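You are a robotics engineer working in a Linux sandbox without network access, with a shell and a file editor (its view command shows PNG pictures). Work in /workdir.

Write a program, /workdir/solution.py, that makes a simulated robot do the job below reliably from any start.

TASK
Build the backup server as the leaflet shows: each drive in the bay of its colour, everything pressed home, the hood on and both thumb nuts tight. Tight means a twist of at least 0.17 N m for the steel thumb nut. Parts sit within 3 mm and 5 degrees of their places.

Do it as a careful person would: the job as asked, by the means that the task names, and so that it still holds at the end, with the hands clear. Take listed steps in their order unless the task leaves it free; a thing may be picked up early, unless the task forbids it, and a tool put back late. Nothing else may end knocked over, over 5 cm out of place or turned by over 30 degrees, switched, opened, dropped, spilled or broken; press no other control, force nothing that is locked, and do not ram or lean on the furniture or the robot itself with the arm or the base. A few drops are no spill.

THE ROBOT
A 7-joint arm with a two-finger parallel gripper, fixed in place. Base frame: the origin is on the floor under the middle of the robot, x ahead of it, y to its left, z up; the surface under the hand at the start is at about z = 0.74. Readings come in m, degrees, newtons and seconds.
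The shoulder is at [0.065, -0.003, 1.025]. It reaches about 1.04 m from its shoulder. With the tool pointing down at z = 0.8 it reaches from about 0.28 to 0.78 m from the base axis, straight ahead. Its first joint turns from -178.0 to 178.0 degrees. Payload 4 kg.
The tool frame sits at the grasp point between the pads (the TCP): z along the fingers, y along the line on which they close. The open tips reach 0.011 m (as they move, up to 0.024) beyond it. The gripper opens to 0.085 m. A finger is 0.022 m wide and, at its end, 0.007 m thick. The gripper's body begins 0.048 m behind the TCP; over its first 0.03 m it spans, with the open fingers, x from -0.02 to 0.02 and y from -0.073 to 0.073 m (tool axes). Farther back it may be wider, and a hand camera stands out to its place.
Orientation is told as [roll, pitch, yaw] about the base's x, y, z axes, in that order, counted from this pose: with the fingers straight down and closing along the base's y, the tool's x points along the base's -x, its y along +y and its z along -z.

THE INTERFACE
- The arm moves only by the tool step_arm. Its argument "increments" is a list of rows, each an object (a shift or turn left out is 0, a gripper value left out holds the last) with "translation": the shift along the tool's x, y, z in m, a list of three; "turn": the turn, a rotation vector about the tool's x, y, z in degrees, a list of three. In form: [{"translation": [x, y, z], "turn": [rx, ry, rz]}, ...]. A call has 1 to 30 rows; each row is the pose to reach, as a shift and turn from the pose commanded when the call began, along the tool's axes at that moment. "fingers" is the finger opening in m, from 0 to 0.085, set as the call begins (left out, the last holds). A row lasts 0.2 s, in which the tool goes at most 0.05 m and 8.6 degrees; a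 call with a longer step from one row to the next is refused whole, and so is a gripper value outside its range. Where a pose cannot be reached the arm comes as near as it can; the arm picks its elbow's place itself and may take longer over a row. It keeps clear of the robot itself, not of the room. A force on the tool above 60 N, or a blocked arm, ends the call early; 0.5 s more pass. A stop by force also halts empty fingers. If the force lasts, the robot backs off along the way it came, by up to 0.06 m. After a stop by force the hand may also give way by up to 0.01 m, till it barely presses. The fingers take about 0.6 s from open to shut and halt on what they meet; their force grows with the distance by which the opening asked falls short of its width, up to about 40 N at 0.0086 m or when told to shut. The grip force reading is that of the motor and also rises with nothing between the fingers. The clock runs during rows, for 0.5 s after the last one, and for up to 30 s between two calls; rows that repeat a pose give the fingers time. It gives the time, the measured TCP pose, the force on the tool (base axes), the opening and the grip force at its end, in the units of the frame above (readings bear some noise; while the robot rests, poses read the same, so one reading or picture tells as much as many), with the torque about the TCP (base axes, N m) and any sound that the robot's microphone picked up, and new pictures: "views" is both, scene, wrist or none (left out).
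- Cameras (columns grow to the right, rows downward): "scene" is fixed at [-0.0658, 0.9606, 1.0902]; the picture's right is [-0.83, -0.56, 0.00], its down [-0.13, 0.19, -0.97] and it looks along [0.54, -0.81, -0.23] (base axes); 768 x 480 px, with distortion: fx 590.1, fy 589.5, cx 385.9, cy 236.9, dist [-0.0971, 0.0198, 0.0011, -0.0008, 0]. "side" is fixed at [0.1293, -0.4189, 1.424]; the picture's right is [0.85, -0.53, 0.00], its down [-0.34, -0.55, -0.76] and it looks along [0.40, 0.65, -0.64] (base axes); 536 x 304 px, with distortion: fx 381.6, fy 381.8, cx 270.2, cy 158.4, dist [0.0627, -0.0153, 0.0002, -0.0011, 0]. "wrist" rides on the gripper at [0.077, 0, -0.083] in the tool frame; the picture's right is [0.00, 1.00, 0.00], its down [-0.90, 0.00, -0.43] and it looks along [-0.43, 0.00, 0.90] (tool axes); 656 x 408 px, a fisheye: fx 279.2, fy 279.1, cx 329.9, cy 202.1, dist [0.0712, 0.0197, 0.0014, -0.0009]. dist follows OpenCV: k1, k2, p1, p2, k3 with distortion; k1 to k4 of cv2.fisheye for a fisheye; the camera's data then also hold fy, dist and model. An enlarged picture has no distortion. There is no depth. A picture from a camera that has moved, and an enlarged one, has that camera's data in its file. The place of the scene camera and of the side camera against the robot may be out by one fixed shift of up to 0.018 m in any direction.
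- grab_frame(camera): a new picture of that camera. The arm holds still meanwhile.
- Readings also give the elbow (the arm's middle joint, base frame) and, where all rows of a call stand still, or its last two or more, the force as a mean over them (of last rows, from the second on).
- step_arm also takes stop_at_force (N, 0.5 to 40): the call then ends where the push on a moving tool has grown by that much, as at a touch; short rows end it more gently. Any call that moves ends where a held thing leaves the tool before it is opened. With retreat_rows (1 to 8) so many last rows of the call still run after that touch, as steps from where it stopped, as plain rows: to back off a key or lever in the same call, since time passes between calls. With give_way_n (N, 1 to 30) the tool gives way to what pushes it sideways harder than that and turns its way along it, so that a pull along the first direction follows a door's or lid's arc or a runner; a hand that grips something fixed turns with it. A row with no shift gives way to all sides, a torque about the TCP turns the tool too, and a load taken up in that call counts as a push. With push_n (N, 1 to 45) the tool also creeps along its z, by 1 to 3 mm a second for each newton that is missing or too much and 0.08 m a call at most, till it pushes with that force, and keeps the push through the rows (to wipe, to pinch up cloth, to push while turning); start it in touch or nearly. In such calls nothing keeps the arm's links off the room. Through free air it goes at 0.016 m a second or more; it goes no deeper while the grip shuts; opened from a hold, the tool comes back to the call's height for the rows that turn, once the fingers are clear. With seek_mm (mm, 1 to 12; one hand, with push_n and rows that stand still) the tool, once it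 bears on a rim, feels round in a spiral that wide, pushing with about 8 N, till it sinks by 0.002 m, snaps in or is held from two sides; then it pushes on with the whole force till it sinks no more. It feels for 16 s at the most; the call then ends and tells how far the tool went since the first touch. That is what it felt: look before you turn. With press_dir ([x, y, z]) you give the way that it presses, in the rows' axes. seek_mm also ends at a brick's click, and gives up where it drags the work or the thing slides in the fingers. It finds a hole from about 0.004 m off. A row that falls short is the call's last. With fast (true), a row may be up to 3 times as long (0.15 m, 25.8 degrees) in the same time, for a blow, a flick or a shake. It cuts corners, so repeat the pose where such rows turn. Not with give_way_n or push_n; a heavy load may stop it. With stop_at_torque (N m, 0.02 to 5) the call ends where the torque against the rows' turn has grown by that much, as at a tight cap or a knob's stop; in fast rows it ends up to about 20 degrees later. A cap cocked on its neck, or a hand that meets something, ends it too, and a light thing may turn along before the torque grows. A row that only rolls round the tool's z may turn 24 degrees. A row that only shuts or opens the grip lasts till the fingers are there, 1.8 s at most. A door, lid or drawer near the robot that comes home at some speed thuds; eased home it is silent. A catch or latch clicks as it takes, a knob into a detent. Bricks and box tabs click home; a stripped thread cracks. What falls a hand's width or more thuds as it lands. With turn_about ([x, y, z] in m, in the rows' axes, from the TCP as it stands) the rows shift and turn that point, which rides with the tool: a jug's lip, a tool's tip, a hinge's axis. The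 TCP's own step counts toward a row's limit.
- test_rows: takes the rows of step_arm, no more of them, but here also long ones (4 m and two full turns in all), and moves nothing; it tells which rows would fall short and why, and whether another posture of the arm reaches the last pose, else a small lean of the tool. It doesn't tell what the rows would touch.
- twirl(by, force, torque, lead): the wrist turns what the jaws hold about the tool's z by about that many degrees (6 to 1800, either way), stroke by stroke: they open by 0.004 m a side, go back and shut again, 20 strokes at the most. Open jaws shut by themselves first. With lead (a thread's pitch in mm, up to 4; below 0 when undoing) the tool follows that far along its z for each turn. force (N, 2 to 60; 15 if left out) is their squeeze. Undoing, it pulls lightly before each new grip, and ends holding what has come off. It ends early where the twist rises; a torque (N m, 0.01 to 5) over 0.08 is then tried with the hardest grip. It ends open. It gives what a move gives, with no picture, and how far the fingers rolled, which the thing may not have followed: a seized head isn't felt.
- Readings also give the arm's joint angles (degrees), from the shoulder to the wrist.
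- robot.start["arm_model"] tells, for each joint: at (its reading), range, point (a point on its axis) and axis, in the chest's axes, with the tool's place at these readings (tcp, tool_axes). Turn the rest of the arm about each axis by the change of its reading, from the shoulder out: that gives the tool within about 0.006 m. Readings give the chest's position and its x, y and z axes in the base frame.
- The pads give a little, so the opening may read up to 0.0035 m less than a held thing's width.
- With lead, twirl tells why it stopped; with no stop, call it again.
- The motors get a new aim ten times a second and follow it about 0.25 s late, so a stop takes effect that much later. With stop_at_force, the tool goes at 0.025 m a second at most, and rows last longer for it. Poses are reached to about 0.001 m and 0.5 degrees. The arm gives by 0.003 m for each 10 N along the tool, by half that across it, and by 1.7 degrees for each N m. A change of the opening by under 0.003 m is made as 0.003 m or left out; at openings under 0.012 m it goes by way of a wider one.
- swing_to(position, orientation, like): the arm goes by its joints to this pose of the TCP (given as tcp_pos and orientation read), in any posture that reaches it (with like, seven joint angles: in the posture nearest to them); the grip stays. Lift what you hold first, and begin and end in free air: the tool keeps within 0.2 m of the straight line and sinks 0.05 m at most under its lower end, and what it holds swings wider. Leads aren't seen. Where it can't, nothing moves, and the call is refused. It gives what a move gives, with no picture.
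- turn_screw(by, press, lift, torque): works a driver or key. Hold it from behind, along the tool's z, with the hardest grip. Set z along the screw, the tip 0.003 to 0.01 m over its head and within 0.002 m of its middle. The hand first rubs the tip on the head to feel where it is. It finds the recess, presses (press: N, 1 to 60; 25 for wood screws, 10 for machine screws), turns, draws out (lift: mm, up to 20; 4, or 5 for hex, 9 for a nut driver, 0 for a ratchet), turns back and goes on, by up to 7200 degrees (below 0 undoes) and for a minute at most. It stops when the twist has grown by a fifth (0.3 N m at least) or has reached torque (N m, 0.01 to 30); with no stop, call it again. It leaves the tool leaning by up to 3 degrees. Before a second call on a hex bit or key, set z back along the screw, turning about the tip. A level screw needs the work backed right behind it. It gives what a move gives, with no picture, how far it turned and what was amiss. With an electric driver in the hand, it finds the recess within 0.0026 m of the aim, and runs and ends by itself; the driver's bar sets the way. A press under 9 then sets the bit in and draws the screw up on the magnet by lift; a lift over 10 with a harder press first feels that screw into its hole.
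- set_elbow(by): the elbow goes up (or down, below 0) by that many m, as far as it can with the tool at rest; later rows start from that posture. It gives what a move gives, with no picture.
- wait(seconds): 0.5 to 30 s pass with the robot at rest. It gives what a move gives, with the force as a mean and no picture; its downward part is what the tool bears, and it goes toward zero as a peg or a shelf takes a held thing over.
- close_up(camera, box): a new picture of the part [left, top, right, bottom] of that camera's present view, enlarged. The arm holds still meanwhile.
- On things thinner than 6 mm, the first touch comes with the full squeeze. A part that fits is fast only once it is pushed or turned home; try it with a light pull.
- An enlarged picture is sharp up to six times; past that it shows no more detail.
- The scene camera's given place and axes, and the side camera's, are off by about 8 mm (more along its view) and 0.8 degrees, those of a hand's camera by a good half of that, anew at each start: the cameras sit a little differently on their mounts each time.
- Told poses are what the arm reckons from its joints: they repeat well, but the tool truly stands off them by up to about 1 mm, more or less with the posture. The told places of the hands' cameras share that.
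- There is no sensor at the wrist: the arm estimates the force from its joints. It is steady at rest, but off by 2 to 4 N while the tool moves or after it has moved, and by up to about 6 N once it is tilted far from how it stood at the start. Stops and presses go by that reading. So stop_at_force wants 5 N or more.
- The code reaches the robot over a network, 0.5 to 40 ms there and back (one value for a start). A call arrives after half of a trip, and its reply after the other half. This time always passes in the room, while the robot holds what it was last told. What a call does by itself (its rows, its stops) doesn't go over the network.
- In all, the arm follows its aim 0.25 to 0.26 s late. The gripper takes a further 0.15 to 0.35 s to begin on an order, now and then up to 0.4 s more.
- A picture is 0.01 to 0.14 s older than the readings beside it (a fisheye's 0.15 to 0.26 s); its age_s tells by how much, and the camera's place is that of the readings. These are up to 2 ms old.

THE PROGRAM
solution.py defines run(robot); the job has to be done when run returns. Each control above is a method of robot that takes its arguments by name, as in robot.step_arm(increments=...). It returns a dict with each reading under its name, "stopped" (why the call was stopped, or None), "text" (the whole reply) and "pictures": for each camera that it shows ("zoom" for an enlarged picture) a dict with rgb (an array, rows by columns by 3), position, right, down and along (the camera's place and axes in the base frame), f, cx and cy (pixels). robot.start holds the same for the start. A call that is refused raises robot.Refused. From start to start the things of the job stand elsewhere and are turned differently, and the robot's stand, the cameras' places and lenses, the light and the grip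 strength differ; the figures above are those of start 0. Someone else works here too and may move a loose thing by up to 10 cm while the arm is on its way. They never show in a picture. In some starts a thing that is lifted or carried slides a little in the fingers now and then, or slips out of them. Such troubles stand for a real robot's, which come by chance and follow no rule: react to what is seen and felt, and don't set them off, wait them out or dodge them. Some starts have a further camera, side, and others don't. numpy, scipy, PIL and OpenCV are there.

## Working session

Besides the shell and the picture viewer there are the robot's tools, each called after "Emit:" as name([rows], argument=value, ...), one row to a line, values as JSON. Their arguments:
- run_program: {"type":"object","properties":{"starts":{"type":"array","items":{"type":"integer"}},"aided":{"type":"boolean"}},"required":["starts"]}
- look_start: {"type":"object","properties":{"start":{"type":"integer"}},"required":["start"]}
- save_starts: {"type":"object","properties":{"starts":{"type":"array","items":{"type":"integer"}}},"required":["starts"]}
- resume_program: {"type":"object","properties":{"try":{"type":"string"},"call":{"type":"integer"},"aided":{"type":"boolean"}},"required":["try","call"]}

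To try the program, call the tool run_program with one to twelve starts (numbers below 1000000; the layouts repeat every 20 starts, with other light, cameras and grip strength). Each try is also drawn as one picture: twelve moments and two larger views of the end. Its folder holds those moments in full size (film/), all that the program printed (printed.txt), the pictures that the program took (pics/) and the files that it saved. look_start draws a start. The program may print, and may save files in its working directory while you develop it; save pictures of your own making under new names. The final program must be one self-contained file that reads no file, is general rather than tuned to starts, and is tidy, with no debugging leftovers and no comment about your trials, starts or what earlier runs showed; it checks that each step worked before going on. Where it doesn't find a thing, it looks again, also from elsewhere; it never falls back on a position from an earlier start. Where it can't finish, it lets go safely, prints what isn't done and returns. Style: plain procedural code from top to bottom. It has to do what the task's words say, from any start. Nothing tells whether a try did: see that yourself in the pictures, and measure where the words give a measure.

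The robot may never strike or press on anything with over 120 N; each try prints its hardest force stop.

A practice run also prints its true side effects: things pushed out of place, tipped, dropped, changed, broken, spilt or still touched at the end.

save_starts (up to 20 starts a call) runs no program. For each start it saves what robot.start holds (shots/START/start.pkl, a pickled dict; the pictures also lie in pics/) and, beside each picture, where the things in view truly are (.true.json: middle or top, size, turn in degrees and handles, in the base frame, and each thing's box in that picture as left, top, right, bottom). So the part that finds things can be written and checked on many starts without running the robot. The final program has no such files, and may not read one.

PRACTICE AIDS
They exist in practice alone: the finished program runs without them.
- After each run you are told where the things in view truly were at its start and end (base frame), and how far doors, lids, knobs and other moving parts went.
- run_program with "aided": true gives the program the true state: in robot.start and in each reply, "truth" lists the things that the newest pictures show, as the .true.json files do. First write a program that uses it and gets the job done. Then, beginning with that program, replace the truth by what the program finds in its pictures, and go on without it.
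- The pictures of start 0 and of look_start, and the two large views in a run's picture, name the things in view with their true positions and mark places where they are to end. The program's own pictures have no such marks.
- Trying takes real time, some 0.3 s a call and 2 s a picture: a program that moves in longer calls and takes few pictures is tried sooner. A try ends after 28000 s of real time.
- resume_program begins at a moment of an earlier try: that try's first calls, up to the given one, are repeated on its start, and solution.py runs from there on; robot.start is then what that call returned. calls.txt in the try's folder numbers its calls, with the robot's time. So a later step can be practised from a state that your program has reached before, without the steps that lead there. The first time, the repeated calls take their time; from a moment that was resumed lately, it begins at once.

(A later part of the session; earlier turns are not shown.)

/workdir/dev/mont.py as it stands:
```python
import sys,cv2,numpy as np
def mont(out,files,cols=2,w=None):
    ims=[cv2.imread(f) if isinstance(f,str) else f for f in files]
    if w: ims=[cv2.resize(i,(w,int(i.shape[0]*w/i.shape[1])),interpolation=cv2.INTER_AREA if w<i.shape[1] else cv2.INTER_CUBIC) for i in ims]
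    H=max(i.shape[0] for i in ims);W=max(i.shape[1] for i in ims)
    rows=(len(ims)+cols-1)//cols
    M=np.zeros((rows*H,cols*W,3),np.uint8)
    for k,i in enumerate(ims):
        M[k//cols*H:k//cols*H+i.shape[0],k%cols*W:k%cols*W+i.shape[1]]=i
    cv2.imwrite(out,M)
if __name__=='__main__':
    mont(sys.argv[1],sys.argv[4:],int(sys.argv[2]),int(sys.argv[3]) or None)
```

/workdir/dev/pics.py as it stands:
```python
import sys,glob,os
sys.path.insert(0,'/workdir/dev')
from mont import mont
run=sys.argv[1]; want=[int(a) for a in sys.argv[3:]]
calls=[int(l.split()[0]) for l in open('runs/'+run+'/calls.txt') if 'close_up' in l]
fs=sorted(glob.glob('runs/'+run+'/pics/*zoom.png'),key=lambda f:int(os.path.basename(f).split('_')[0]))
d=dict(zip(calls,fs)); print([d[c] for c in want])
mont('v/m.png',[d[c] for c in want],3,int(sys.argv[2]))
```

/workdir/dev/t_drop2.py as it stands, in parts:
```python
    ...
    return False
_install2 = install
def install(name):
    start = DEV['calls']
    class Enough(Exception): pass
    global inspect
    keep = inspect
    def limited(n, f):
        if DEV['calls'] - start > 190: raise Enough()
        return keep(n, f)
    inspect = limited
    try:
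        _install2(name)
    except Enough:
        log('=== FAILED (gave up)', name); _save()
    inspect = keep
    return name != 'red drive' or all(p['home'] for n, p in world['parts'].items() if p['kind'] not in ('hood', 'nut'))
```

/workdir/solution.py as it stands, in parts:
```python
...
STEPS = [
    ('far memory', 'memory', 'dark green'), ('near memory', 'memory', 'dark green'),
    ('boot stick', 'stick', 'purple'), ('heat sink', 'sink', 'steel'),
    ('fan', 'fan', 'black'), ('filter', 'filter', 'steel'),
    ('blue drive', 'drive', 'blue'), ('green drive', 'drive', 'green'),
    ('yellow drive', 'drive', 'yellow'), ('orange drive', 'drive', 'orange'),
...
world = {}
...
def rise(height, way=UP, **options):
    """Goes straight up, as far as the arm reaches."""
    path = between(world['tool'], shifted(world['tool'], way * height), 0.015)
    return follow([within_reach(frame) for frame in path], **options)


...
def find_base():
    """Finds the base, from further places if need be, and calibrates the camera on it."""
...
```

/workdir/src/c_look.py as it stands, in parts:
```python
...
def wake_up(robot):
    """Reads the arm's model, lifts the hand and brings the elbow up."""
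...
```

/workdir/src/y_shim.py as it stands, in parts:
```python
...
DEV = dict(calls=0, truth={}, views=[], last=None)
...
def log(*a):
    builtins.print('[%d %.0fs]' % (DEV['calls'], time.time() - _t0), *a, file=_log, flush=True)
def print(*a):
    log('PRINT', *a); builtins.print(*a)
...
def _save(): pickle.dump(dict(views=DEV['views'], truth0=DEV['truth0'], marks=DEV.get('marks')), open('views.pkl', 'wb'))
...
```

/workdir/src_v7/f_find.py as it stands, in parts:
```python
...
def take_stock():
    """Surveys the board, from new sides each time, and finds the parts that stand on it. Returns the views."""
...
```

```bash
cd /workdir && python - <<'E'
s=open('dev/t_drop2.py').read()
i=s.index('_install2 = install')
s=s[:i]+'''_install2 = install
def install(name):
    start = DEV['calls']
    class Enough(Exception): pass
    global inspect
    keep = inspect
    def limited(n, f):
        if DEV['calls'] - start > 260: raise Enough()
        return keep(n, f)
    inspect = limited
    try:
        _install2(name)
    except Enough:
        log('=== FAILED (gave up)', name); _save()
    inspect = keep
def _run(robot):
    wake_up(robot)
    find_base()
    take_stock()
    for step in STEPS[:LAST_STEP]:
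        for name, _, _ in step * 2:
            if not world['parts'][name]['home']:
                install(name)
    rise(0.05)
    print('left', [name for name, part in world['parts'].items() if not part['home']])
    raise SystemError('end of the drop test')
'''
open('dev/t_drop2.py','w').write(s)
E
cat src/c_look.py src/f_find.py; (cat src/[a-m]_*.py src/y_shim.py; echo "LAST_STEP=4; DROP_KINDS=dict(memory=.5,stick=1,sink=.4,fan=.5,filter=.7,drive=.25,hood=.7,nut=1)"; cat dev/t_drop2.py) > solution.py; python -c "import solution"; rm -f log.txt
```

```text
# ---------------------------------------------------------------- taking pictures

def camera_of(picture):
    return pose(picture['position'], np.column_stack([picture['right'], picture['down'], picture['along']]))


def snapshot(target, radius):
    """An enlarged hand-camera picture of the ball round the target, from where the arm stands."""
    lens = world['lens']
    ray = carry(inverse(world['tool'] @ world['mount']), target)
    off_axis = np.radians(angle(ray, UP))
    bent = off_axis * (1 + np.dot(lens['dist'], off_axis ** np.array([2, 4, 6, 8])))
    middle = unit(ray[:2]) * bent * lens['f'] + [lens['cx'], lens['cy']]
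    height, width = lens['rgb'].shape[:2]
    half = int(np.clip(1.03 * lens['f'] * np.arctan(radius / np.linalg.norm(ray)), 55, height / 2 - 2))
    x, y = np.clip(middle, half, [width - half - 1, height - half - 1]).astype(int).tolist()
    picture = world['robot'].close_up(camera='wrist', box=[x - half, y - half, x + half, y + half])['pictures']['zoom']
    return {'told': camera_of(picture), 'f': picture['f'], 'middle': np.array([picture['cx'], picture['cy']]),
            'rgb': picture['rgb'], 'tool': world['tool'], 'opening': world['reading']['grip_width']}


def viewpoints(target, radius, slant, distance, yaw):
    """Tool poses from which the camera sees the target, the most suitable first."""
    mount = world['mount']
    level = turn([0, np.degrees(np.arctan2(-mount[0, 2], mount[2, 2])), 0])
    now = tilt_and_yaw(world['tool'][:3, :3] @ TOOL_DOWN)[1]
    spare = 38 - np.degrees(np.arctan(radius / distance))
    steps = (0, -0.2, 0.2, -0.45, 0.45, -0.8, 0.8)
    options = []
    for dx, dy, farther, spin, aside in itertools.product(steps, steps, (1, 1.2, 1.5), range(-150, 181, 30), (0, 12, 22)):
        if aside == 0 or aside < spare:
            cost = 4 * np.hypot(dx, dy) + 3 * farther + abs(spin) / (200 if yaw is None else 40) - aside / 60
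            options.append((cost, dx, dy, farther, spin, aside))
    for _, dx, dy, farther, spin, aside in sorted(options):
        back = unit(np.array([slant[0] + dx, slant[1] + dy, 1]))
        axes = tool_axes((now if yaw is None else yaw) + spin, unit(np.cross(UP, back)) * angle(UP, back))
        axes = axes @ level @ turn([0, -aside, 0])
        yield pose(target + back * distance * farther - axes @ mount[:3, 3], axes)


def look(target, radius, slant=(0, 0), distance=0.24, yaw=None):
    """Goes to where the camera sees the target from about that side and returns a list with the view."""
    if abs(world['reading']['joint angles'][2]) > 50:
        go_home()
    fixed = obstacles() + airspace()
    places = (tool for tool in viewpoints(np.asarray(target, float), radius, slant, distance, yaw)
              if joints_for(tool) is not None and clearance(moving_boxes(tool), fixed) > 0.025)
    for attempt, tool in zip(range(6), places):
        if attempt == 2:
            go_home()
        if travel(tool, fingers=0.085 if lowest_point(moving_boxes(world['tool'])) > OVER_ALL else world['opening']) is None:
            return [snapshot(target, radius)]
    return []


def wake_up(robot):
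    """Reads the arm's model, lifts the hand and brings the elbow up."""
    world['snapped'] = False
    start = take_reading(robot.start)
    arm = start['arm_model']
    points = np.array(arm['point'] + [arm['tcp']]) + start['chest position']
    shoulder = np.append(points[0, :2], points[1, 2])
    links = [np.linalg.norm(a - b) for a, b in ((points[3], shoulder), (points[5], points[3]), (points[7], points[5]))]
    world.update(robot=robot, shoulder=shoulder, links=links, reach=links[0] + links[1] - 0.018, opening=0.085,
                 lens=start['pictures']['wrist'], mount_error=np.zeros(6), base=None, board=None, stands=[], surveys=0,
                 mount=inverse(world['tool']) @ camera_of(start['pictures']['wrist']),
                 parts={name: dict(kind=kind, colour=colour, pose=None, checked=np.zeros(3), refused=[], looks=0, presses=0,
                                   misses=0, handled=False, fast=False, home=False)
                        for step in STEPS for name, kind, colour in step})
    go_home()


# ---------------------------------------------------------------- keeping track of the parts

def remember(name, frame):
    """Stores a part's pose, and the holder that it stands in if it hasn't been handled yet."""
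    part = world['parts'][name]
    kind = part['kind']
    part['pose'] = nearest_twin(kind, frame, world['base'] if part['pose'] is None else part['pose'])
    if 'holder' in KINDS[kind] and kind != 'fan' and not part['handled'] and angle(part['pose'][:3, 2], UP) < 5:
        note_stand(kind, levelled(part['pose']))


def note_stand(kind, frame):
    world['stands'] = [stand for stand in world['stands'] if apart(stand[1], frame)[0] > 0.015] + [(kind, frame)]


def take_stock():
    """Surveys the board, from new sides each time, and finds the parts that stand on it. Returns the views."""
    world['surveys'] += 1
    views = []
    for k, y in enumerate(np.linspace(0.43, -0.43, 9 + world['surveys'] // 3 % 3)):
        slant = 0.1 + 0.17 * (-1) ** (k + world['surveys'] + 1), -0.3 * y
        views += look(carry(world['board'], (-0.075, y, 0)), 0.3, slant, 0.42, 180)
    world['board_colour'] = board_colour(views)
    loose = [name for kind in ('drive', 'stick', 'hood', 'memory', 'filter', 'sink', 'fan', 'nut')
             for name, part in world['parts'].items() if part['kind'] == kind and not part['home']]
    for name in loose:
        part = world['parts'][name]
        fits = [frame for frame, score in hunt(views, part['kind'], part['colour'], [name])
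                if score > 0.6 and not taken(name, frame[None])[0]]
        if fits:
            remember(name, fits[0])
    if all(kind != 'fan' for kind, _ in world['stands']):
        fits = [frame for frame, score in hunt(views, 'fan holder', 'wood', ['fan'])
                if score > 0.5 and on_board(frame[:3, 3], -0.02)]
        if fits:
            note_stand('fan', shifted(levelled(fits[0]), UP * (standing_height('fan') - standing_height('fan holder'))))
    return views


def look_round(name, frame, radius):
    """Two close views of a part, from new sides on which little is in the way."""
    part = world['parts'][name]
    points = carry(frame, model_of(part['kind'])[0][:, 0])
    slants = ring(0.36, 1, 8) @ turn(UP * 17 * part['looks']).T
    part['looks'] += 1
    merit = np.array([np.mean(~hidden(frame[:3, 3] + 0.26 * slant, points, known_boxes([name]))) for slant in slants])
    first = np.argmax(merit - 0.1 * slants[:, 0])
    second = np.argmax(merit + np.linalg.norm(slants - slants[first], axis=1))
    return [view for k in (first, second) for view in look(frame[:3, 3], radius, slants[k, :2], 0.25)]


def inspect(name, frame):
    """Looks closely at a place; returns the part's pose there, or None.

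    A fit that is doubtful or far from the pictures' middle has to come again from other sides."""
    kind, before = world['parts'][name]['kind'], None
    for _ in range(3):
        place = frame[:3, 3]
        views = look_round(name, frame, 0.04 + max(size_of(kind)) / 2)
        frame, sureness = recognise(views, name, place) if len(views) == 2 else (frame, 0)
        if sureness < DOUBTFUL:
            return None
        gap, twist = apart(nearest_twin(kind, frame, before, True), before) if before is not None else (np.inf, np.inf)
        if sureness > SURE and np.linalg.norm(frame[:3, 3] - place) < 0.04 or gap < 3 * MM and twist < 8:
            return frame
        before = frame
    return None


def survey_for(name):
    """Places where a new survey shows the part standing, or a patch like it."""
    part = world['parts'][name]
    part['pose'] = None
    views = take_stock()
    size, colour = size_of(part['kind']), None if part['colour'] == 'steel' else part['colour']
    patches = blobs(views, colour, min(size) / 2, np.median(size), [name], 4)
    return ([] if part['pose'] is None else [part['pose']]) + [pose(place) for place in patches]


def leads(name):
    """Places to look for a part: where it was last seen and round there, on the server, and wherever new surveys point to.

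    If the hand has missed the part more than once, a survey comes first."""
    part = world['parts'][name]
    last = [] if part['pose'] is None else [part['pose']]
    nearby = [shifted(frame, step) for frame in last for step in ring(0.06, 0, 6)]
    server = [world['base'] @ pose((x, y, 0.05)) for x in (-0.045, 0.045) for y in (-0.085, 0, 0.085)]
    yield from last * (part['misses'] < 2)
    for others in (nearby, server, []):
        yield from survey_for(name) + last + others


def locate(name):
    """Finds a part in close views; False if it shows nowhere."""
    for lead in leads(name):
        frame = inspect(name, lead)
        if frame is not None:
            remember(name, frame)
            return True
    world['parts'][name]['pose'] = None
    return False
```

Emit:
run_program(starts=[150,151,152,153,154,160], aided=true)

```text
start 150: the program crashed; ended at 2087 s after 781 calls; force stops 0; side effects: none; picture: runs/043_start150/film.png
truly, at the start (base frame, m): cooling fan middle [0.537, -0.105, 0.778], turned -84.0 degrees; dust filter middle [0.55, -0.135, 0.785], turned -90.0 degrees; clear server hood middle [0.68, 0.413, 0.825], turned -90.0 degrees; memory module middle [0.535, 0.35, 0.763], turned -90.0 degrees; memory module middle [0.485, 0.35, 0.763], turned -90.0 degrees; heat sink middle [0.532, 0.269, 0.764], turned -91.0 degrees; boot stick middle [0.55, -0.205, 0.77], turned -90.0 degrees; red disk drive middle [0.695, -0.097, 0.798], turned -90.0 degrees; orange disk drive middle [0.695, -0.238, 0.798], turned -90.0 degrees; yellow disk drive middle [0.695, -0.191, 0.798], turned -90.0 degrees; green disk drive middle [0.695, -0.05, 0.798], turned -90.0 degrees; blue disk drive middle [0.695, -0.144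, 0.798], turned -90.0 degrees; steel thumb nut middle [0.435, 0.013, 0.749], turned -121.0 degrees; steel thumb nut middle [0.507, 0.116, 0.755], turned 143.0 degrees; blue work board middle [0.61, 0.13, 0.753], turned -90.0 degrees; server base middle [0.66, 0.13, 0.823], turned -90.0 degrees
truly, at the end (base frame, m): cooling fan middle [0.678, 0.06, 0.808], turned 89.0 degrees; dust filter middle [0.678, 0.027, 0.816], turned -90.0 degrees; clear server hood middle [0.68, 0.413, 0.825], turned -90.0 degrees; memory module middle [0.629, 0.182, 0.793], turned -90.0 degrees; memory module middle [0.612, 0.271, 0.75], turned -180.0 degrees; heat sink middle [0.615, 0.1, 0.794], turned -90.0 degrees; boot stick middle [0.61, 0.04, 0.8], turned 91.0 degrees; red disk drive middle [0.688, 0.228, 0.828], turned -90.0 degrees; orange disk drive middle [0.688, 0.195, 0.828], turned -90.0 degrees; yellow disk drive middle [0.688, 0.162, 0.828], turned -90.0 degrees; green disk drive middle [0.688, 0.129, 0.828], turned -90.0 degrees; blue disk drive middle [0.688, 0.096, 0.828], turned -90.0 degrees; steel thumb nut middle [0.435, 0.013, 0.749], turned -120.0 degrees; steel thumb nut middle [0.507, 0.116, 0.755], turned 144.0 degrees; server base middle [0.66, 0.13, 0.823], turned -90.0 degrees; server leaflet middle [0.925, 0.151, 0.873], turned -79.0 degrees
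left ['near memory', 'hood', 'near nut', 'far nut']
Traceback (most recent call last):
  File "solution.py", line 1894, in run
    _run(Spy(robot))
    ~~~~^^^^^^^^^^^^
  File "solution.py", line 1945, in _run
    raise SystemError('end of the drop test')
SystemError: end of the drop test

start 151: the program crashed; ended at 1297 s after 497 calls; force stops 0; side effects: none; picture: runs/043_start151/film.png
truly, at the start (base frame, m): cooling fan middle [0.55, -0.07, 0.778], turned -90.0 degrees; dust filter middle [0.55, -0.135, 0.785], turned -90.0 degrees; clear server hood middle [0.68, 0.413, 0.825], turned -90.0 degrees; memory module middle [0.535, 0.35, 0.763], turned -90.0 degrees; memory module middle [0.485, 0.35, 0.763], turned -90.0 degrees; heat sink middle [0.519, 0.427, 0.764], turned 113.0 degrees; boot stick middle [0.55, -0.205, 0.77], turned -90.0 degrees; red disk drive middle [0.695, -0.097, 0.798], turned -90.0 degrees; orange disk drive middle [0.695, -0.238, 0.798], turned -90.0 degrees; yellow disk drive middle [0.695, -0.191, 0.798], turned -90.0 degrees; green disk drive middle [0.695, -0.05, 0.798], turned -90.0 degrees; blue disk drive middle [0.695, -0.144, 0.798], turned -90.0 degrees; steel thumb nut middle [0.43, 0.208, 0.751], turned 100.0 degrees; steel thumb nut middle [0.522, 0.061, 0.755], turned 89.0 degrees; blue work board middle [0.61, 0.13, 0.753], turned -90.0 degrees; server base middle [0.66, 0.13, 0.823], turned -90.0 degrees
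truly, at the end (base frame, m): cooling fan middle [0.678, 0.06, 0.808], turned -89.0 degrees; dust filter middle [0.678, 0.029, 0.816], turned -90.0 degrees; clear server hood middle [0.68, 0.413, 0.825], turned -90.0 degrees; memory module middle [0.602, 0.182, 0.793], turned -90.0 degrees; memory module middle [0.629, 0.182, 0.793], turned -90.0 degrees; heat sink middle [0.615, 0.1, 0.794], turned 90.0 degrees; boot stick middle [0.61, 0.04, 0.8], turned -90.0 degrees; red disk drive middle [0.688, 0.228, 0.828], turned -90.0 degrees; orange disk drive middle [0.688, 0.195, 0.828], turned -89.0 degrees; yellow disk drive middle [0.688, 0.162, 0.828], turned -90.0 degrees; green disk drive middle [0.688, 0.129, 0.828], turned -90.0 degrees; blue disk drive middle [0.688, 0.096, 0.828], turned -90.0 degrees; steel thumb nut middle [0.43, 0.208, 0.751], turned 100.0 degrees; steel thumb nut middle [0.522, 0.061, 0.755], turned 89.0 degrees; server base middle [0.66, 0.13, 0.823], turned -90.0 degrees; server leaflet middle [0.905, 0.176, 0.873], turned -89.0 degrees
left ['hood', 'near nut', 'far nut']
Traceback (most recent call last):
  File "solution.py", line 1894, in run
    _run(Spy(robot))
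    ~~~~^^^^^^^^^^^^
  File "solution.py", line 1945, in _run
    raise SystemError('end of the drop test')
SystemError: end of the drop test

start 152: the program crashed; ended at 2426 s after 856 calls; force stops 0; side effects: none; picture: runs/043_start152/film.png
truly, at the start (base frame, m): cooling fan middle [0.397, 0.02, 0.778], turned 175.0 degrees; dust filter middle [0.45, -0.085, 0.785], turned -90.0 degrees; clear server hood middle [0.58, 0.463, 0.825], turned -90.0 degrees; memory module middle [0.435, 0.4, 0.763], turned -90.0 degrees; memory module middle [0.385, 0.4, 0.763], turned -90.0 degrees; heat sink middle [0.435, 0.495, 0.764], turned 48.0 degrees; boot stick middle [0.45, -0.155, 0.77], turned -90.0 degrees; red disk drive middle [0.595, -0.047, 0.798], turned -90.0 degrees; orange disk drive middle [0.595, -0.188, 0.798], turned -90.0 degrees; yellow disk drive middle [0.595, -0.141, 0.798], turned -90.0 degrees; green disk drive middle [0.595, 0.0, 0.798], turned -90.0 degrees; blue disk drive middle [0.595, -0.094, 0.798], turned -90.0 degrees; steel thumb nut middle [0.335, 0.291, 0.749], turned 2.0 degrees; steel thumb nut middle [0.442, 0.101, 0.755], turned -109.0 degrees; server base middle [0.56, 0.18, 0.823], turned -90.0 degrees; blue work board middle [0.51, 0.18, 0.753], turned -90.0 degrees
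truly, at the end (base frame, m): cooling fan middle [0.577, 0.11, 0.808], turned 90.0 degrees; dust filter middle [0.576, 0.08, 0.816], turned 89.0 degrees; clear server hood middle [0.58, 0.463, 0.825], turned -90.0 degrees; memory module middle [0.502, 0.233, 0.793], turned -90.0 degrees; memory module middle [0.529, 0.233, 0.793], turned -90.0 degrees; heat sink middle [0.514, 0.151, 0.794], turned 90.0 degrees; boot stick middle [0.509, 0.091, 0.8], turned 89.0 degrees; red disk drive middle [0.588, 0.278, 0.828], turned -91.0 degrees; orange disk drive middle [0.588, 0.245, 0.828], turned -91.0 degrees; yellow disk drive middle [0.588, 0.212, 0.828], turned -91.0 degrees; green disk drive middle [0.587, 0.179, 0.828], turned -90.0 degrees; blue disk drive middle [0.587, 0.146, 0.828], turned -90.0 degrees; steel thumb nut middle [0.335, 0.291, 0.749], turned 2.0 degrees; steel thumb nut middle [0.442, 0.101, 0.755], turned -109.0 degrees; server base middle [0.559, 0.18, 0.823], turned -90.0 degrees; server leaflet middle [0.803, 0.241, 0.873], turned -96.0 degrees
left ['hood', 'near nut', 'far nut']
Traceback (most recent call last):
  File "solution.py", line 1894, in run
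    _run(Spy(robot))
    ~~~~^^^^^^^^^^^^
  File "solution.py", line 1945, in _run
    raise SystemError('end of the drop test')
SystemError: end of the drop test

start 153: the program crashed; ended at 1453 s after 581 calls; force stops 0; side effects: none; picture: runs/043_start153/film.png
truly, at the start (base frame, m): cooling fan middle [0.41, 0.206, 0.778], turned -61.0 degrees; dust filter middle [0.45, -0.035, 0.785], turned -90.0 degrees; clear server hood middle [0.58, 0.513, 0.825], turned -90.0 degrees; memory module middle [0.435, 0.45, 0.763], turned -90.0 degrees; memory module middle [0.385, 0.45, 0.763], turned -90.0 degrees; heat sink middle [0.405, 0.328, 0.764], turned -135.0 degrees; boot stick middle [0.45, -0.105, 0.77], turned -90.0 degrees; red disk drive middle [0.595, 0.003, 0.798], turned -90.0 degrees; orange disk drive middle [0.595, -0.138, 0.798], turned -90.0 degrees; yellow disk drive middle [0.595, -0.091, 0.798], turned -90.0 degrees; green disk drive middle [0.595, 0.05, 0.798], turned -90.0 degrees; blue disk drive middle [0.595, -0.044, 0.798], turned -90.0 degrees; steel thumb nut middle [0.335, 0.219, 0.749], turned 135.0 degrees; steel thumb nut middle [0.394, 0.081, 0.755], turned 8.0 degrees; server base middle [0.56, 0.23, 0.823], turned -90.0 degrees; blue work board middle [0.51, 0.23, 0.753], turned -90.0 degrees
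truly, at the end (base frame, m): cooling fan middle [0.579, 0.16, 0.808], turned -90.0 degrees; dust filter middle [0.578, 0.129, 0.816], turned -90.0 degrees; clear server hood middle [0.58, 0.513, 0.825], turned -90.0 degrees; memory module middle [0.502, 0.282, 0.793], turned -89.0 degrees; memory module middle [0.529, 0.282, 0.793], turned -89.0 degrees; heat sink middle [0.515, 0.2, 0.794], turned -90.0 degrees; boot stick middle [0.51, 0.14, 0.8], turned -90.0 degrees; red disk drive middle [0.588, 0.328, 0.828], turned -90.0 degrees; orange disk drive middle [0.588, 0.295, 0.828], turned -90.0 degrees; yellow disk drive middle [0.588, 0.262, 0.828], turned -90.0 degrees; green disk drive middle [0.588, 0.229, 0.828], turned -90.0 degrees; blue disk drive middle [0.588, 0.196, 0.828], turned -90.0 degrees; steel thumb nut middle [0.335, 0.219, 0.749], turned 135.0 degrees; steel thumb nut middle [0.394, 0.081, 0.755], turned 8.0 degrees; server base middle [0.56, 0.23, 0.823], turned -90.0 degrees; blue work board middle [0.51, 0.23, 0.753], turned -90.0 degrees
left ['hood', 'near nut', 'far nut']
Traceback (most recent call last):
  File "solution.py", line 1894, in run
    _run(Spy(robot))
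    ~~~~^^^^^^^^^^^^
  File "solution.py", line 1945, in _run
    raise SystemError('end of the drop test')
SystemError: end of the drop test

start 154: the program crashed; ended at 1848 s after 690 calls; force stops 0; side effects: bs orange on the floor; picture: runs/043_start154/film.png
truly, at the start (base frame, m): cooling fan middle [0.529, 0.001, 0.778], turned 94.0 degrees; dust filter middle [0.55, -0.035, 0.785], turned -90.0 degrees; clear server hood middle [0.68, 0.513, 0.825], turned -90.0 degrees; memory module middle [0.535, 0.45, 0.763], turned -90.0 degrees; memory module middle [0.485, 0.45, 0.763], turned -90.0 degrees; heat sink middle [0.538, 0.538, 0.764], turned 37.0 degrees; boot stick middle [0.55, -0.105, 0.77], turned -90.0 degrees; red disk drive middle [0.695, 0.003, 0.798], turned -90.0 degrees; orange disk drive middle [0.695, -0.138, 0.798], turned -90.0 degrees; yellow disk drive middle [0.695, -0.091, 0.798], turned -90.0 degrees; green disk drive middle [0.695, 0.05, 0.798], turned -90.0 degrees; blue disk drive middle [0.695, -0.044, 0.798], turned -90.0 degrees; steel thumb nut middle [0.465, 0.341, 0.755], turned -151.0 degrees; steel thumb nut middle [0.491, 0.138, 0.755], turned 82.0 degrees; blue work board middle [0.61, 0.23, 0.753], turned -90.0 degrees; server base middle [0.66, 0.23, 0.823], turned -90.0 degrees
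truly, at the end (base frame, m): cooling fan middle [0.676, 0.16, 0.808], turned 89.0 degrees; dust filter middle [0.676, 0.129, 0.815], turned -91.0 degrees; clear server hood middle [0.68, 0.513, 0.825], turned -90.0 degrees; memory module middle [0.627, 0.282, 0.793], turned -90.0 degrees; memory module middle [0.6, 0.283, 0.793], turned -90.0 degrees; heat sink middle [0.613, 0.201, 0.794], turned 90.0 degrees; boot stick middle [0.609, 0.141, 0.8], turned -90.0 degrees; red disk drive middle [0.687, 0.328, 0.828], turned -90.0 degrees; orange disk drive middle [0.467, 0.177, 0.007], turned -93.0 degrees; yellow disk drive middle [0.686, 0.262, 0.828], turned -90.0 degrees; green disk drive middle [0.686, 0.229, 0.828], turned -91.0 degrees; blue disk drive middle [0.686, 0.196, 0.828], turned -91.0 degrees; steel thumb nut middle [0.464, 0.342, 0.755], turned -151.0 degrees; steel thumb nut middle [0.489, 0.139, 0.755], turned 82.0 degrees; duster middle [0.827, -0.292, 0.756], its own corners [[0.953, -0.213, 0.741], [0.866, -0.273, 0.74], [0.764, -0.359, 0.741], [0.889, -0.329, 0.758]], 27% lying open
left ['orange drive', 'hood', 'near nut', 'far nut']
Traceback (most recent call last):
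  File "solution.py", line 1894, in run
    _run(Spy(robot))
    ~~~~^^^^^^^^^^^^
  File "solution.py", line 1945, in _run
    raise SystemError('end of the drop test')
SystemError: end of the drop test

start 160: the program crashed; ended at 1016 s after 429 calls; force stops 0; side effects: none; picture: runs/043_start160/film.png
truly, at the start (base frame, m): cooling fan middle [0.382, 0.218, 0.778], turned -86.0 degrees; dust filter middle [0.4, -0.035, 0.785], turned -90.0 degrees; clear server hood middle [0.53, 0.513, 0.825], turned -90.0 degrees; memory module middle [0.385, 0.45, 0.763], turned -90.0 degrees; memory module middle [0.335, 0.45, 0.763], turned -90.0 degrees; heat sink middle [0.417, 0.537, 0.764], turned -14.0 degrees; boot stick middle [0.4, -0.105, 0.77], turned -90.0 degrees; red disk drive middle [0.545, 0.003, 0.798], turned -90.0 degrees; orange disk drive middle [0.545, -0.138, 0.798], turned -90.0 degrees; yellow disk drive middle [0.545, -0.091, 0.798], turned -90.0 degrees; green disk drive middle [0.545, 0.05, 0.798], turned -90.0 degrees; blue disk drive middle [0.545, -0.044, 0.798], turned -90.0 degrees; steel thumb nut middle [0.394, 0.276, 0.755], turned -66.0 degrees; steel thumb nut middle [0.462, -0.033, 0.755], turned -135.0 degrees; blue work board middle [0.46, 0.23, 0.753], turned -90.0 degrees
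truly, at the end (base frame, m): cooling fan middle [0.528, 0.16, 0.808], turned -91.0 degrees; dust filter middle [0.528, 0.129, 0.816], turned -90.0 degrees; clear server hood middle [0.548, 0.488, 0.825], turned -90.0 degrees; memory module middle [0.452, 0.282, 0.793], turned -90.0 degrees; memory module middle [0.479, 0.282, 0.793], turned -90.0 degrees; heat sink middle [0.465, 0.2, 0.794], turned -90.0 degrees; boot stick middle [0.46, 0.14, 0.8], turned -90.0 degrees; red disk drive middle [0.538, 0.328, 0.828], turned -90.0 degrees; orange disk drive middle [0.538, 0.295, 0.828], turned -90.0 degrees; yellow disk drive middle [0.538, 0.262, 0.828], turned -90.0 degrees; green disk drive middle [0.538, 0.229, 0.828], turned -90.0 degrees; blue disk drive middle [0.538, 0.196, 0.828], turned -90.0 degrees; steel thumb nut middle [0.394, 0.276, 0.755], turned -66.0 degrees; steel thumb nut middle [0.462, -0.033, 0.755], turned -135.0 degrees; server base middle [0.51, 0.23, 0.823], turned -90.0 degrees; server leaflet middle [0.744, 0.197, 0.873], turned -93.0 degrees
left ['hood', 'near nut', 'far nut']
Traceback (most recent call last):
  File "solution.py", line 1894, in run
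    _run(Spy(robot))
    ~~~~^^^^^^^^^^^^
  File "solution.py", line 1945, in _run
    raise SystemError('end of the drop test')
SystemError: end of the drop test
```

```bash
cd /workdir; for r in runs/043_start*; do echo "## $r"; grep -E "=== (DROPPED|FAILED)|PLAN .* None|Traceback" $r/log.txt | cut -c1-170; done
```

```text
## runs/043_start150
[48 273s] === DROPPED far memory seat [558.  265.7 945.3] y-0.1 t[-0.  -0.1]
[179 875s] PLAN near memory None 1s
[203 1009s] PLAN near memory None 1s
[227 1124s] PLAN near memory None 0s
[247 1195s] === FAILED near memory
[251 1227s] PLAN near memory None 1s
[277 1352s] PLAN near memory None 1s
[303 1471s] PLAN near memory None 0s
[327 1578s] === FAILED near memory
[341 1619s] === DROPPED boot stick seat [608.9  39.3 933.4] y0.1 t[-0.1 -0.2]
[454 1983s] === DROPPED fan seat [559.9 -77.6 941.1] y4.8 t[-0.1 -0.1]
[517 2145s] === DROPPED filter source [ 550.3 -135.4  853.9] y-0.2 t[-0.  -0.1]
[589 2317s] === DROPPED green drive seat [ 687.5   91.8 1001.4] y-0.2 t[-0.1  0.1]
[690 2586s] === DROPPED red drive seat [ 674.7  152.2 1001.5] y0.0 t[-0.3  0.1]
[781 2873s] Traceback (most recent call last):
## runs/043_start151
[74 332s] === DROPPED near memory source [534.2 348.5 869.6] y0.4 t[-0.2  0.2]
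[120 488s] === DROPPED boot stick source [ 549.2 -204.5  899.9] y-1.4 t[ 0.1 -0. ]
[190 669s] === DROPPED fan source [548.8 -68.9 907.9] y0.7 t[ 0.2 -0.1]
[324 1323s] === DROPPED filter source [ 550.5 -140.8  853.8] y0.6 t[ 9.7 -0.5]
[497 1740s] Traceback (most recent call last):
## runs/043_start152
[102 519s] === DROPPED boot stick seat [511.1  90.1 933.5] y-0.1 t[ 0.1 -0.4]
[377 1755s] === FAILED (gave up) boot stick
[405 1832s] === DROPPED heat sink source [382.3 476.2 909.2] y-37.5 t[-0.2  0.3]
[574 2389s] === DROPPED fan source [397.3  20.  941. ] y85.2 t[-0.3 -0.2]
[662 2689s] === DROPPED filter seat [471.3 -56.7 968.4] y-0.4 t[0.1 0.1]
[825 3077s] === DROPPED red drive source [595.1 -46.7 897.6] y-0.6 t[0. 0.]
[856 3164s] Traceback (most recent call last):
## runs/043_start153
[48 278s] === DROPPED far memory seat [384.9 449.2 936.7] y-0.1 t[0.2 0.1]
[94 427s] === DROPPED near memory seat [503.4 281.9 945.6] y-0.0 t[-0.2  0.3]
[122 540s] PLAN near memory None 0s
[248 1089s] === DROPPED boot stick seat [458.8 -70.2 932.4] y-0.7 t[-0.2 -0.1]
[311 1265s] === DROPPED heat sink source [406.4 328.2 894.4] y-45.2 t[-0.1 -0.4]
[358 1391s] === DROPPED fan seat [578.4 159.3 873.8] y-0.1 t[-0.3  0.1]
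[549 1852s] === DROPPED red drive source [595.2   2.8 897.2] y-0.0 t[-0.3 -0.1]
[581 1927s] Traceback (most recent call last):
## runs/043_start154
[100 469s] === DROPPED boot stick source [ 549.6 -105.6  833.1] y-2.3 t[0.1 0.1]
[251 974s] === DROPPED blue drive seat [ 689.6   23.3 1001.2] y0.5 t[-0.2 -0. ]
[349 1220s] === DROPPED orange drive source [ 690.1 -139.5  896.5] y-0.4 t[-0.2  0.1]
[541 2024s] === FAILED orange drive
[689 2525s] === FAILED orange drive
[690 2531s] Traceback (most recent call last):
## runs/043_start160
[85 384s] === DROPPED near memory seat [439.  314.9 945.9] y-0.0 t[0.  0.2]
[135 553s] === DROPPED boot stick source [ 400.8 -105.8  833.5] y0.0 t[-0.2 -0.1]
[247 905s] === DROPPED filter source [401.3 -35.4 892.1] y0.2 t[0.2 0.1]
[394 1316s] === DROPPED red drive seat [537.1 327.7 901.6] y0.2 t[ 0.1 -0.2]
[429 1403s] Traceback (most recent call last):
```

```bash
cd /workdir && grep -nE "===|PLAN|RECOGNISE|PICK_UP|SET_DOWN|INSERT|STILL" runs/043_start150/log.txt | awk '/INSTALL near memory/{f=1} /INSTALL boot/{f=0} f' | cut -c1-220 | head -70
```

```text
231:[149 686s] === INSTALL near memory
241:[153 715s] RECOGNISE near memory 0.10 [488.  353.3 757.5] y0.0 t[-1.3  0.5] ERR [-124.    82.3    7.5] dyaw -90.0 tilt 1/90 (8s)
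270:[175 856s] RECOGNISE near memory 0.48 [782.8 614.6 752.6] y-58.3 t[78.  28.1] ERR [170.8 343.6   2.6] dyaw 31.7 tilt 83/90 (8s)
279:[179 874s] RECOGNISE near memory 0.94 [612.4 271.7 749.9] y-89.7 t[-90.   -0.5] ERR [ 0.4  0.7 -0.1] dyaw 0.3 tilt 90/90 (4s)
280:[179 875s] PLAN near memory None 1s
311:[203 1008s] RECOGNISE near memory 0.94 [612.4 271.8 749.9] y-89.7 t[-90.   -0.4] ERR [ 0.4  0.8 -0.1] dyaw 0.3 tilt 90/90 (4s)
312:[203 1009s] PLAN near memory None 1s
343:[227 1124s] RECOGNISE near memory 0.82 [611.7 270.5 752.7] y-88.3 t[-103.4    0.1] ERR [-0.3 -0.5  2.7] dyaw 1.7 tilt 103/90 (4s)
344:[227 1124s] PLAN near memory None 0s
366:[247 1195s] === FAILED near memory
367:[247 1195s] === INSTALL near memory
377:[251 1227s] RECOGNISE near memory 0.86 [611.9 271.7 752. ] y-86.3 t[-94.2  -0.9] ERR [-0.1  0.7  2. ] dyaw 3.7 tilt 94/90 (4s)
378:[251 1227s] PLAN near memory None 1s
412:[277 1351s] RECOGNISE near memory 0.84 [611.7 271.  753.1] y-85.5 t[-95.2  -2.7] ERR [-0.3 -0.   3.1] dyaw 4.5 tilt 95/90 (8s)
413:[277 1352s] PLAN near memory None 1s
446:[303 1471s] RECOGNISE near memory 0.80 [612.  271.5 750.2] y-89.0 t[-83.7  -0.4] ERR [-0.   0.5  0.2] dyaw 1.0 tilt 84/90 (5s)
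447:[303 1471s] PLAN near memory None 0s
473:[327 1578s] === FAILED near memory
```

```bash
cd /workdir && grep -nE "===|PLAN|RECOGNISE|PICK_UP|SET_DOWN|INSERT|STILL|BRING" runs/043_start152/log.txt | awk '/INSTALL boot/{f=1} /INSTALL fan/{f=0} f' | cut -c1-200 | head -70; python dev/pics.py runs/043_start150 420 177 179 201 203 2>&1 | tail -3
```

```text
119:[88 486s] === INSTALL boot stick
126:[92 495s] RECOGNISE boot stick 1.10 [ 450.1 -154.7  770. ] y-0.6 t[0. 0.] ERR [ 0.1  0.3 -0. ] dyaw -0.6 tilt 0/0 
127:[92 496s] PLAN boot stick ('cost 0.1', '[ 450.1 -154.7  799.5] y89.4 t[0. 0.]', 'w 9 open 23', 'twist 0', 'None') 1s
132:[96 507s] STILL_THERE boot stick True ERR [ 0.1  0.3 -0. ] dyaw -0.6 tilt 0/0 
136:[99 513s] PICK_UP boot stick ok 
140:[102 519s] === DROPPED boot stick seat [511.1  90.1 933.5] y-0.1 t[ 0.1 -0.4]
165:[118 555s] RECOGNISE boot stick 0.96 [528.4  89.6 795.5] y1.1 t[-0.2 70. ] ERR [ 0.4 -0.4 -0.5] dyaw 1.1 tilt 70/75 (7s)
166:[118 579s] PLAN boot stick ('cost 2.4', '[521.4  94.8 814.7] y-92.3 t[-14.3 -19.7]', 'w 44 open 58', 'twist 0', '[425.1 245.4 752.5] y-134.6 t[ 64.  -63.2]') 21s
171:[122 605s] STILL_THERE boot stick True ERR [ 0.4 -0.4 -0.5] dyaw 1.1 tilt 70/75 
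177:[127 627s] PICK_UP boot stick FAILED 
188:[131 644s] RECOGNISE boot stick 0.77 [525.9 102.5 787. ] y16.6 t[86.3 25.7] ERR [-0.1  0.5 -0. ] dyaw -68.4 tilt 90/90 (7s)
189:[131 647s] PLAN boot stick ('cost 0.5', '[525.9 102.5 806.9] y-73.4 t[ 0. -0.]', 'w 9 open 14', 'twist 0', '[425.  170.4 757. ] y16.6 t[86.3 25.7]') 3s
194:[135 661s] STILL_THERE boot stick True ERR [-0.1  0.5 -0. ] dyaw -68.4 tilt 90/90 
197:[137 665s] PICK_UP boot stick FAILED 
226:[159 812s] RECOGNISE boot stick 0.04 [597.2 -59.1 765.6] y-89.8 t[0.6 0.1] ERR [  71.2 -161.1  -21.4] dyaw 5.2 tilt 1/90 (7s)
235:[163 839s] RECOGNISE boot stick 0.04 [619.  -51.8 770. ] y-89.2 t[0. 0.] ERR [  93.  -153.8  -17. ] dyaw 5.8 tilt 0/90 (7s)
244:[167 856s] RECOGNISE boot stick 0.04 [596.8  -4.6 770. ] y-87.9 t[0. 0.] ERR [  70.8 -106.6  -17. ] dyaw 7.1 tilt 0/90 (6s)
254:[171 875s] RECOGNISE boot stick 0.87 [525.8 102.1 787. ] y16.1 t[86.5 25. ] ERR [-0.2  0.1 -0. ] dyaw -68.9 tilt 90/90 (7s)
255:[171 878s] PLAN boot stick ('cost 0.5', '[525.8 102.1 806.9] y-73.9 t[ 0. -0.]', 'w 9 open 14', 'twist 0', '[425.  170.4 757. ] y16.1 t[86.5 25. ]') 3s
260:[175 893s] STILL_THERE boot stick True ERR [-0.2  0.1 -0. ] dyaw -68.9 tilt 90/90 
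263:[177 897s] PICK_UP boot stick FAILED 
294:[201 1021s] RECOGNISE boot stick 0.04 [584.1 -87.6 774.5] y89.8 t[-1.6  0.2] ERR [  58.1 -189.6  -12.5] dyaw 4.8 tilt 2/90 (6s)
305:[207 1043s] RECOGNISE boot stick 0.04 [601.1 -51.9 773.3] y-89.3 t[ 0.2 -0.3] ERR [  75.1 -153.9  -13.7] dyaw 5.7 tilt 0/90 (6s)
314:[211 1063s] RECOGNISE boot stick 0.04 [592.4 -34.3 770. ] y88.0 t[ 0. -0.] ERR [  66.4 -136.3  -17. ] dyaw 3.0 tilt 0/90 (6s)
323:[215 1082s] RECOGNISE boot stick 0.04 [616.1  -4.7 770. ] y-89.1 t[ 0. -0.] ERR [  90.1 -106.7  -17. ] dyaw 5.9 tilt 0/90 (6s)
333:[219 1099s] RECOGNISE boot stick 0.88 [525.9 102.1 787. ] y16.1 t[86.5 25. ] ERR [-0.1  0.1 -0. ] dyaw -68.9 tilt 90/90 (6s)
334:[219 1102s] PLAN boot stick ('cost 1.4', '[525.9 102.1 804.5] y-163.9 t[ 0. -0.]', 'w 44 open 58', 'twist 0', '[425.  170.4 757. ] y16.1 t[86.5 25. ]') 2s
339:[223 1115s] STILL_THERE boot stick True ERR [-0.1  0.1 -0. ] dyaw -68.9 tilt 90/90 
342:[225 1118s] PICK_UP boot stick FAILED 
375:[251 1223s] RECOGNISE boot stick 0.04 [564.5 -48.2 770. ] y1.8 t[ 0. -0.] ERR [  38.5 -150.2  -17. ] dyaw -83.2 tilt 0/90 (6s)
384:[255 1239s] RECOGNISE boot stick 0.04 [610.6 -46.8 770. ] y-90.0 t[0. 0.] ERR [  84.6 -148.8  -17. ] dyaw 5.0 tilt 0/90 (6s)
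393:[259 1256s] RECOGNISE boot stick 0.04 [604.5 -45.2 770. ] y-85.9 t[0. 0.] ERR [  78.5 -147.2  -17. ] dyaw 9.1 tilt 0/90 (6s)
402:[263 1272s] RECOGNISE boot stick 0.04 [586.8 -44.7 770. ] y85.0 t[ 0. -0.] ERR [  60.8 -146.7  -17. ] dyaw -0.0 tilt 0/90 (5s)
412:[267 1290s] RECOGNISE boot stick 0.81 [525.8 102.1 787. ] y16.2 t[86.4 25.1] ERR [-0.2  0.1 -0. ] dyaw -68.8 tilt 90/90 (6s)
413:[267 1298s] PLAN boot stick ('cost 0.5', '[525.8 102.1 806.9] y-73.8 t[0. 0.]', 'w 9 open 14', 'twist 0', '[425.  170.4 757. ] y16.2 t[86.4 25.1]') 3s
418:[271 1311s] STILL_THERE boot stick True ERR [-0.2  0.1 -0. ] dyaw -68.8 tilt 90/90 
421:[273 1314s] PICK_UP boot stick FAILED 
452:[297 1419s] RECOGNISE boot stick 0.04 [577.6 -34.3 770. ] y-88.5 t[0. 0.] ERR [  51.6 -136.3  -17. ] dyaw 6.5 tilt 0/90 (5s)
461:[301 1436s] RECOGNISE boot stick 0.04 [575.9 -90.1 770. ] y-84.8 t[0. 0.] ERR [  49.9 -192.1  -17. ] dyaw 10.2 tilt 0/90 (6s)
470:[305 1456s] RECOGNISE boot stick 0.04 [626.6 -51.1 770. ] y10.2 t[ 0. -0.] ERR [ 100.6 -153.1  -17. ] dyaw -74.8 tilt 0/90 (7s)
479:[309 1478s] RECOGNISE boot stick 0.04 [623.  -46.6 770. ] y-6.5 t[ 0. -0.] ERR [  97.  -148.6  -17. ] dyaw 88.5 tilt 0/90 (7s)
489:[313 1494s] RECOGNISE boot stick 0.85 [525.9 102.3 787. ] y16.2 t[86.4 25.1] ERR [-0.1  0.3 -0. ] dyaw -68.8 tilt 90/90 (7s)
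490:[313 1497s] PLAN boot stick ('cost 1.4', '[525.9 102.3 804.5] y-163.8 t[0. 0.]', 'w 44 open 58', 'twist 0', '[425.  170.4 757. ] y16.2 t[86.4 25.1]') 2s
495:[317 1509s] STILL_THERE boot stick True ERR [-0.1  0.3 -0. ] dyaw -68.8 tilt 90/90 
498:[319 1513s] PICK_UP boot stick FAILED 
531:[345 1633s] RECOGNISE boot stick 0.04 [571.  -99.1 770. ] y-88.4 t[ 0. -0.] ERR [  45.  -201.1  -17. ] dyaw 6.6 tilt 0/90 (6s)
541:[349 1651s] RECOGNISE boot stick 0.94 [525.6 102.3 787. ] y16.3 t[86.4 25.2] ERR [-0.4  0.3 -0. ] dyaw -68.7 tilt 90/90 (6s)
542:[349 1653s] PLAN boot stick ('cost 1.8', '[525.6 102.3 807.9] y-163.7 t[ 0. -0.]', 'w 44 open 58', 'twist 0', '[425.  170.4 757. ] y16.3 t[86.4 25.2]') 2s
547:[353 1665s] STILL_THERE boot stick True ERR [-0.4  0.3 -0. ] dyaw -68.7 tilt 90/90 
550:[355 1668s] PICK_UP boot stick FAILED 
575:[377 1755s] === FAILED (gave up) boot stick
576:[377 1755s] === INSTALL heat sink
585:[383 1786s] RECOGNISE heat sink 0.91 [435.3 495.  764. ] y-42.0 t[0. 0.] ERR [ 0.3 -0.  -0. ] dyaw 0.0 tilt 0/0 
586:[383 1786s] PLAN heat sink ('cost 0.1', '[435.3 495.  783.6] y-42.0 t[0. 0.]', 'w 40 open 54', 'twist 180', 'None') 0s
591:[387 1796s] STILL_THERE heat sink False ERR [52.3 19.  -0. ] dyaw -5.0 tilt 0/0 
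592:[387 1796s] PICK_UP heat sink FAILED 
601:[391 1804s] RECOGNISE heat sink 0.87 [382.7 476.6 764. ] y-37.6 t[0. 0.] ERR [-0.3  0.6 -0. ] dyaw -0.6 tilt 0/0 
607:[395 1811s] RECOGNISE heat sink 0.96 [382.8 476.4 764. ] y-37.6 t[0. 0.] ERR [-0.2  0.4 -0. ] dyaw -0.6 tilt 0/0 
608:[395 1811s] PLAN heat sink ('cost 0.1', '[382.8 476.4 783.6] y142.4 t[0. 0.]', 'w 40 open 54', 'twist 0', 'None') 0s
613:[399 1820s] STILL_THERE heat sink True ERR [-0.2  0.4 -0. ] dyaw -0.6 tilt 0/0 
617:[402 1827s] PICK_UP heat sink ok 
621:[405 1832s] === DROPPED heat sink source [382.3 476.2 909.2] y-37.5 t[-0.2  0.3]
641:[417 1861s] RECOGNISE heat sink 0.94 [382.7 477.  764. ] y-39.8 t[0. 0.] ERR [ 0.7  0.  -0. ] dyaw 0.2 tilt 0/0 (11s)
642:[417 1861s] PLAN heat sink ('cost 0.1', '[382.7 477.  783.6] y140.2 t[0. 0.]', 'w 40 open 54', 'twist 0', 'None') 0s
647:[421 1876s] STILL_THERE heat sink True ERR [ 0.7  0.  -0. ] dyaw 0.2 tilt 0/0 
651:[424 1883s] PICK_UP heat sink ok 
656:[427 1893s] BRING_OVER_SEAT heat sink True ERR [ 0.1 -0.2 -0.5] dyaw 0.5 tilt 0/0 
662:[432 1912s] INSERT heat sink True fast True [ 0.6 -0.4 -6.8] 
672:[438 1923s] === DONE heat sink
673:[438 1923s] === INSTALL boot stick
    calls=[int(l.split()[0]) for l in open('runs/'+run+'/calls.txt') if 'close_up' in l]
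                                      ~~~~^^^^^^^^^^^^^^^^^^^^^^^^^^
FileNotFoundError: [Errno 2] No such file or directory: 'runs/runs/043_start150/calls.txt'
```

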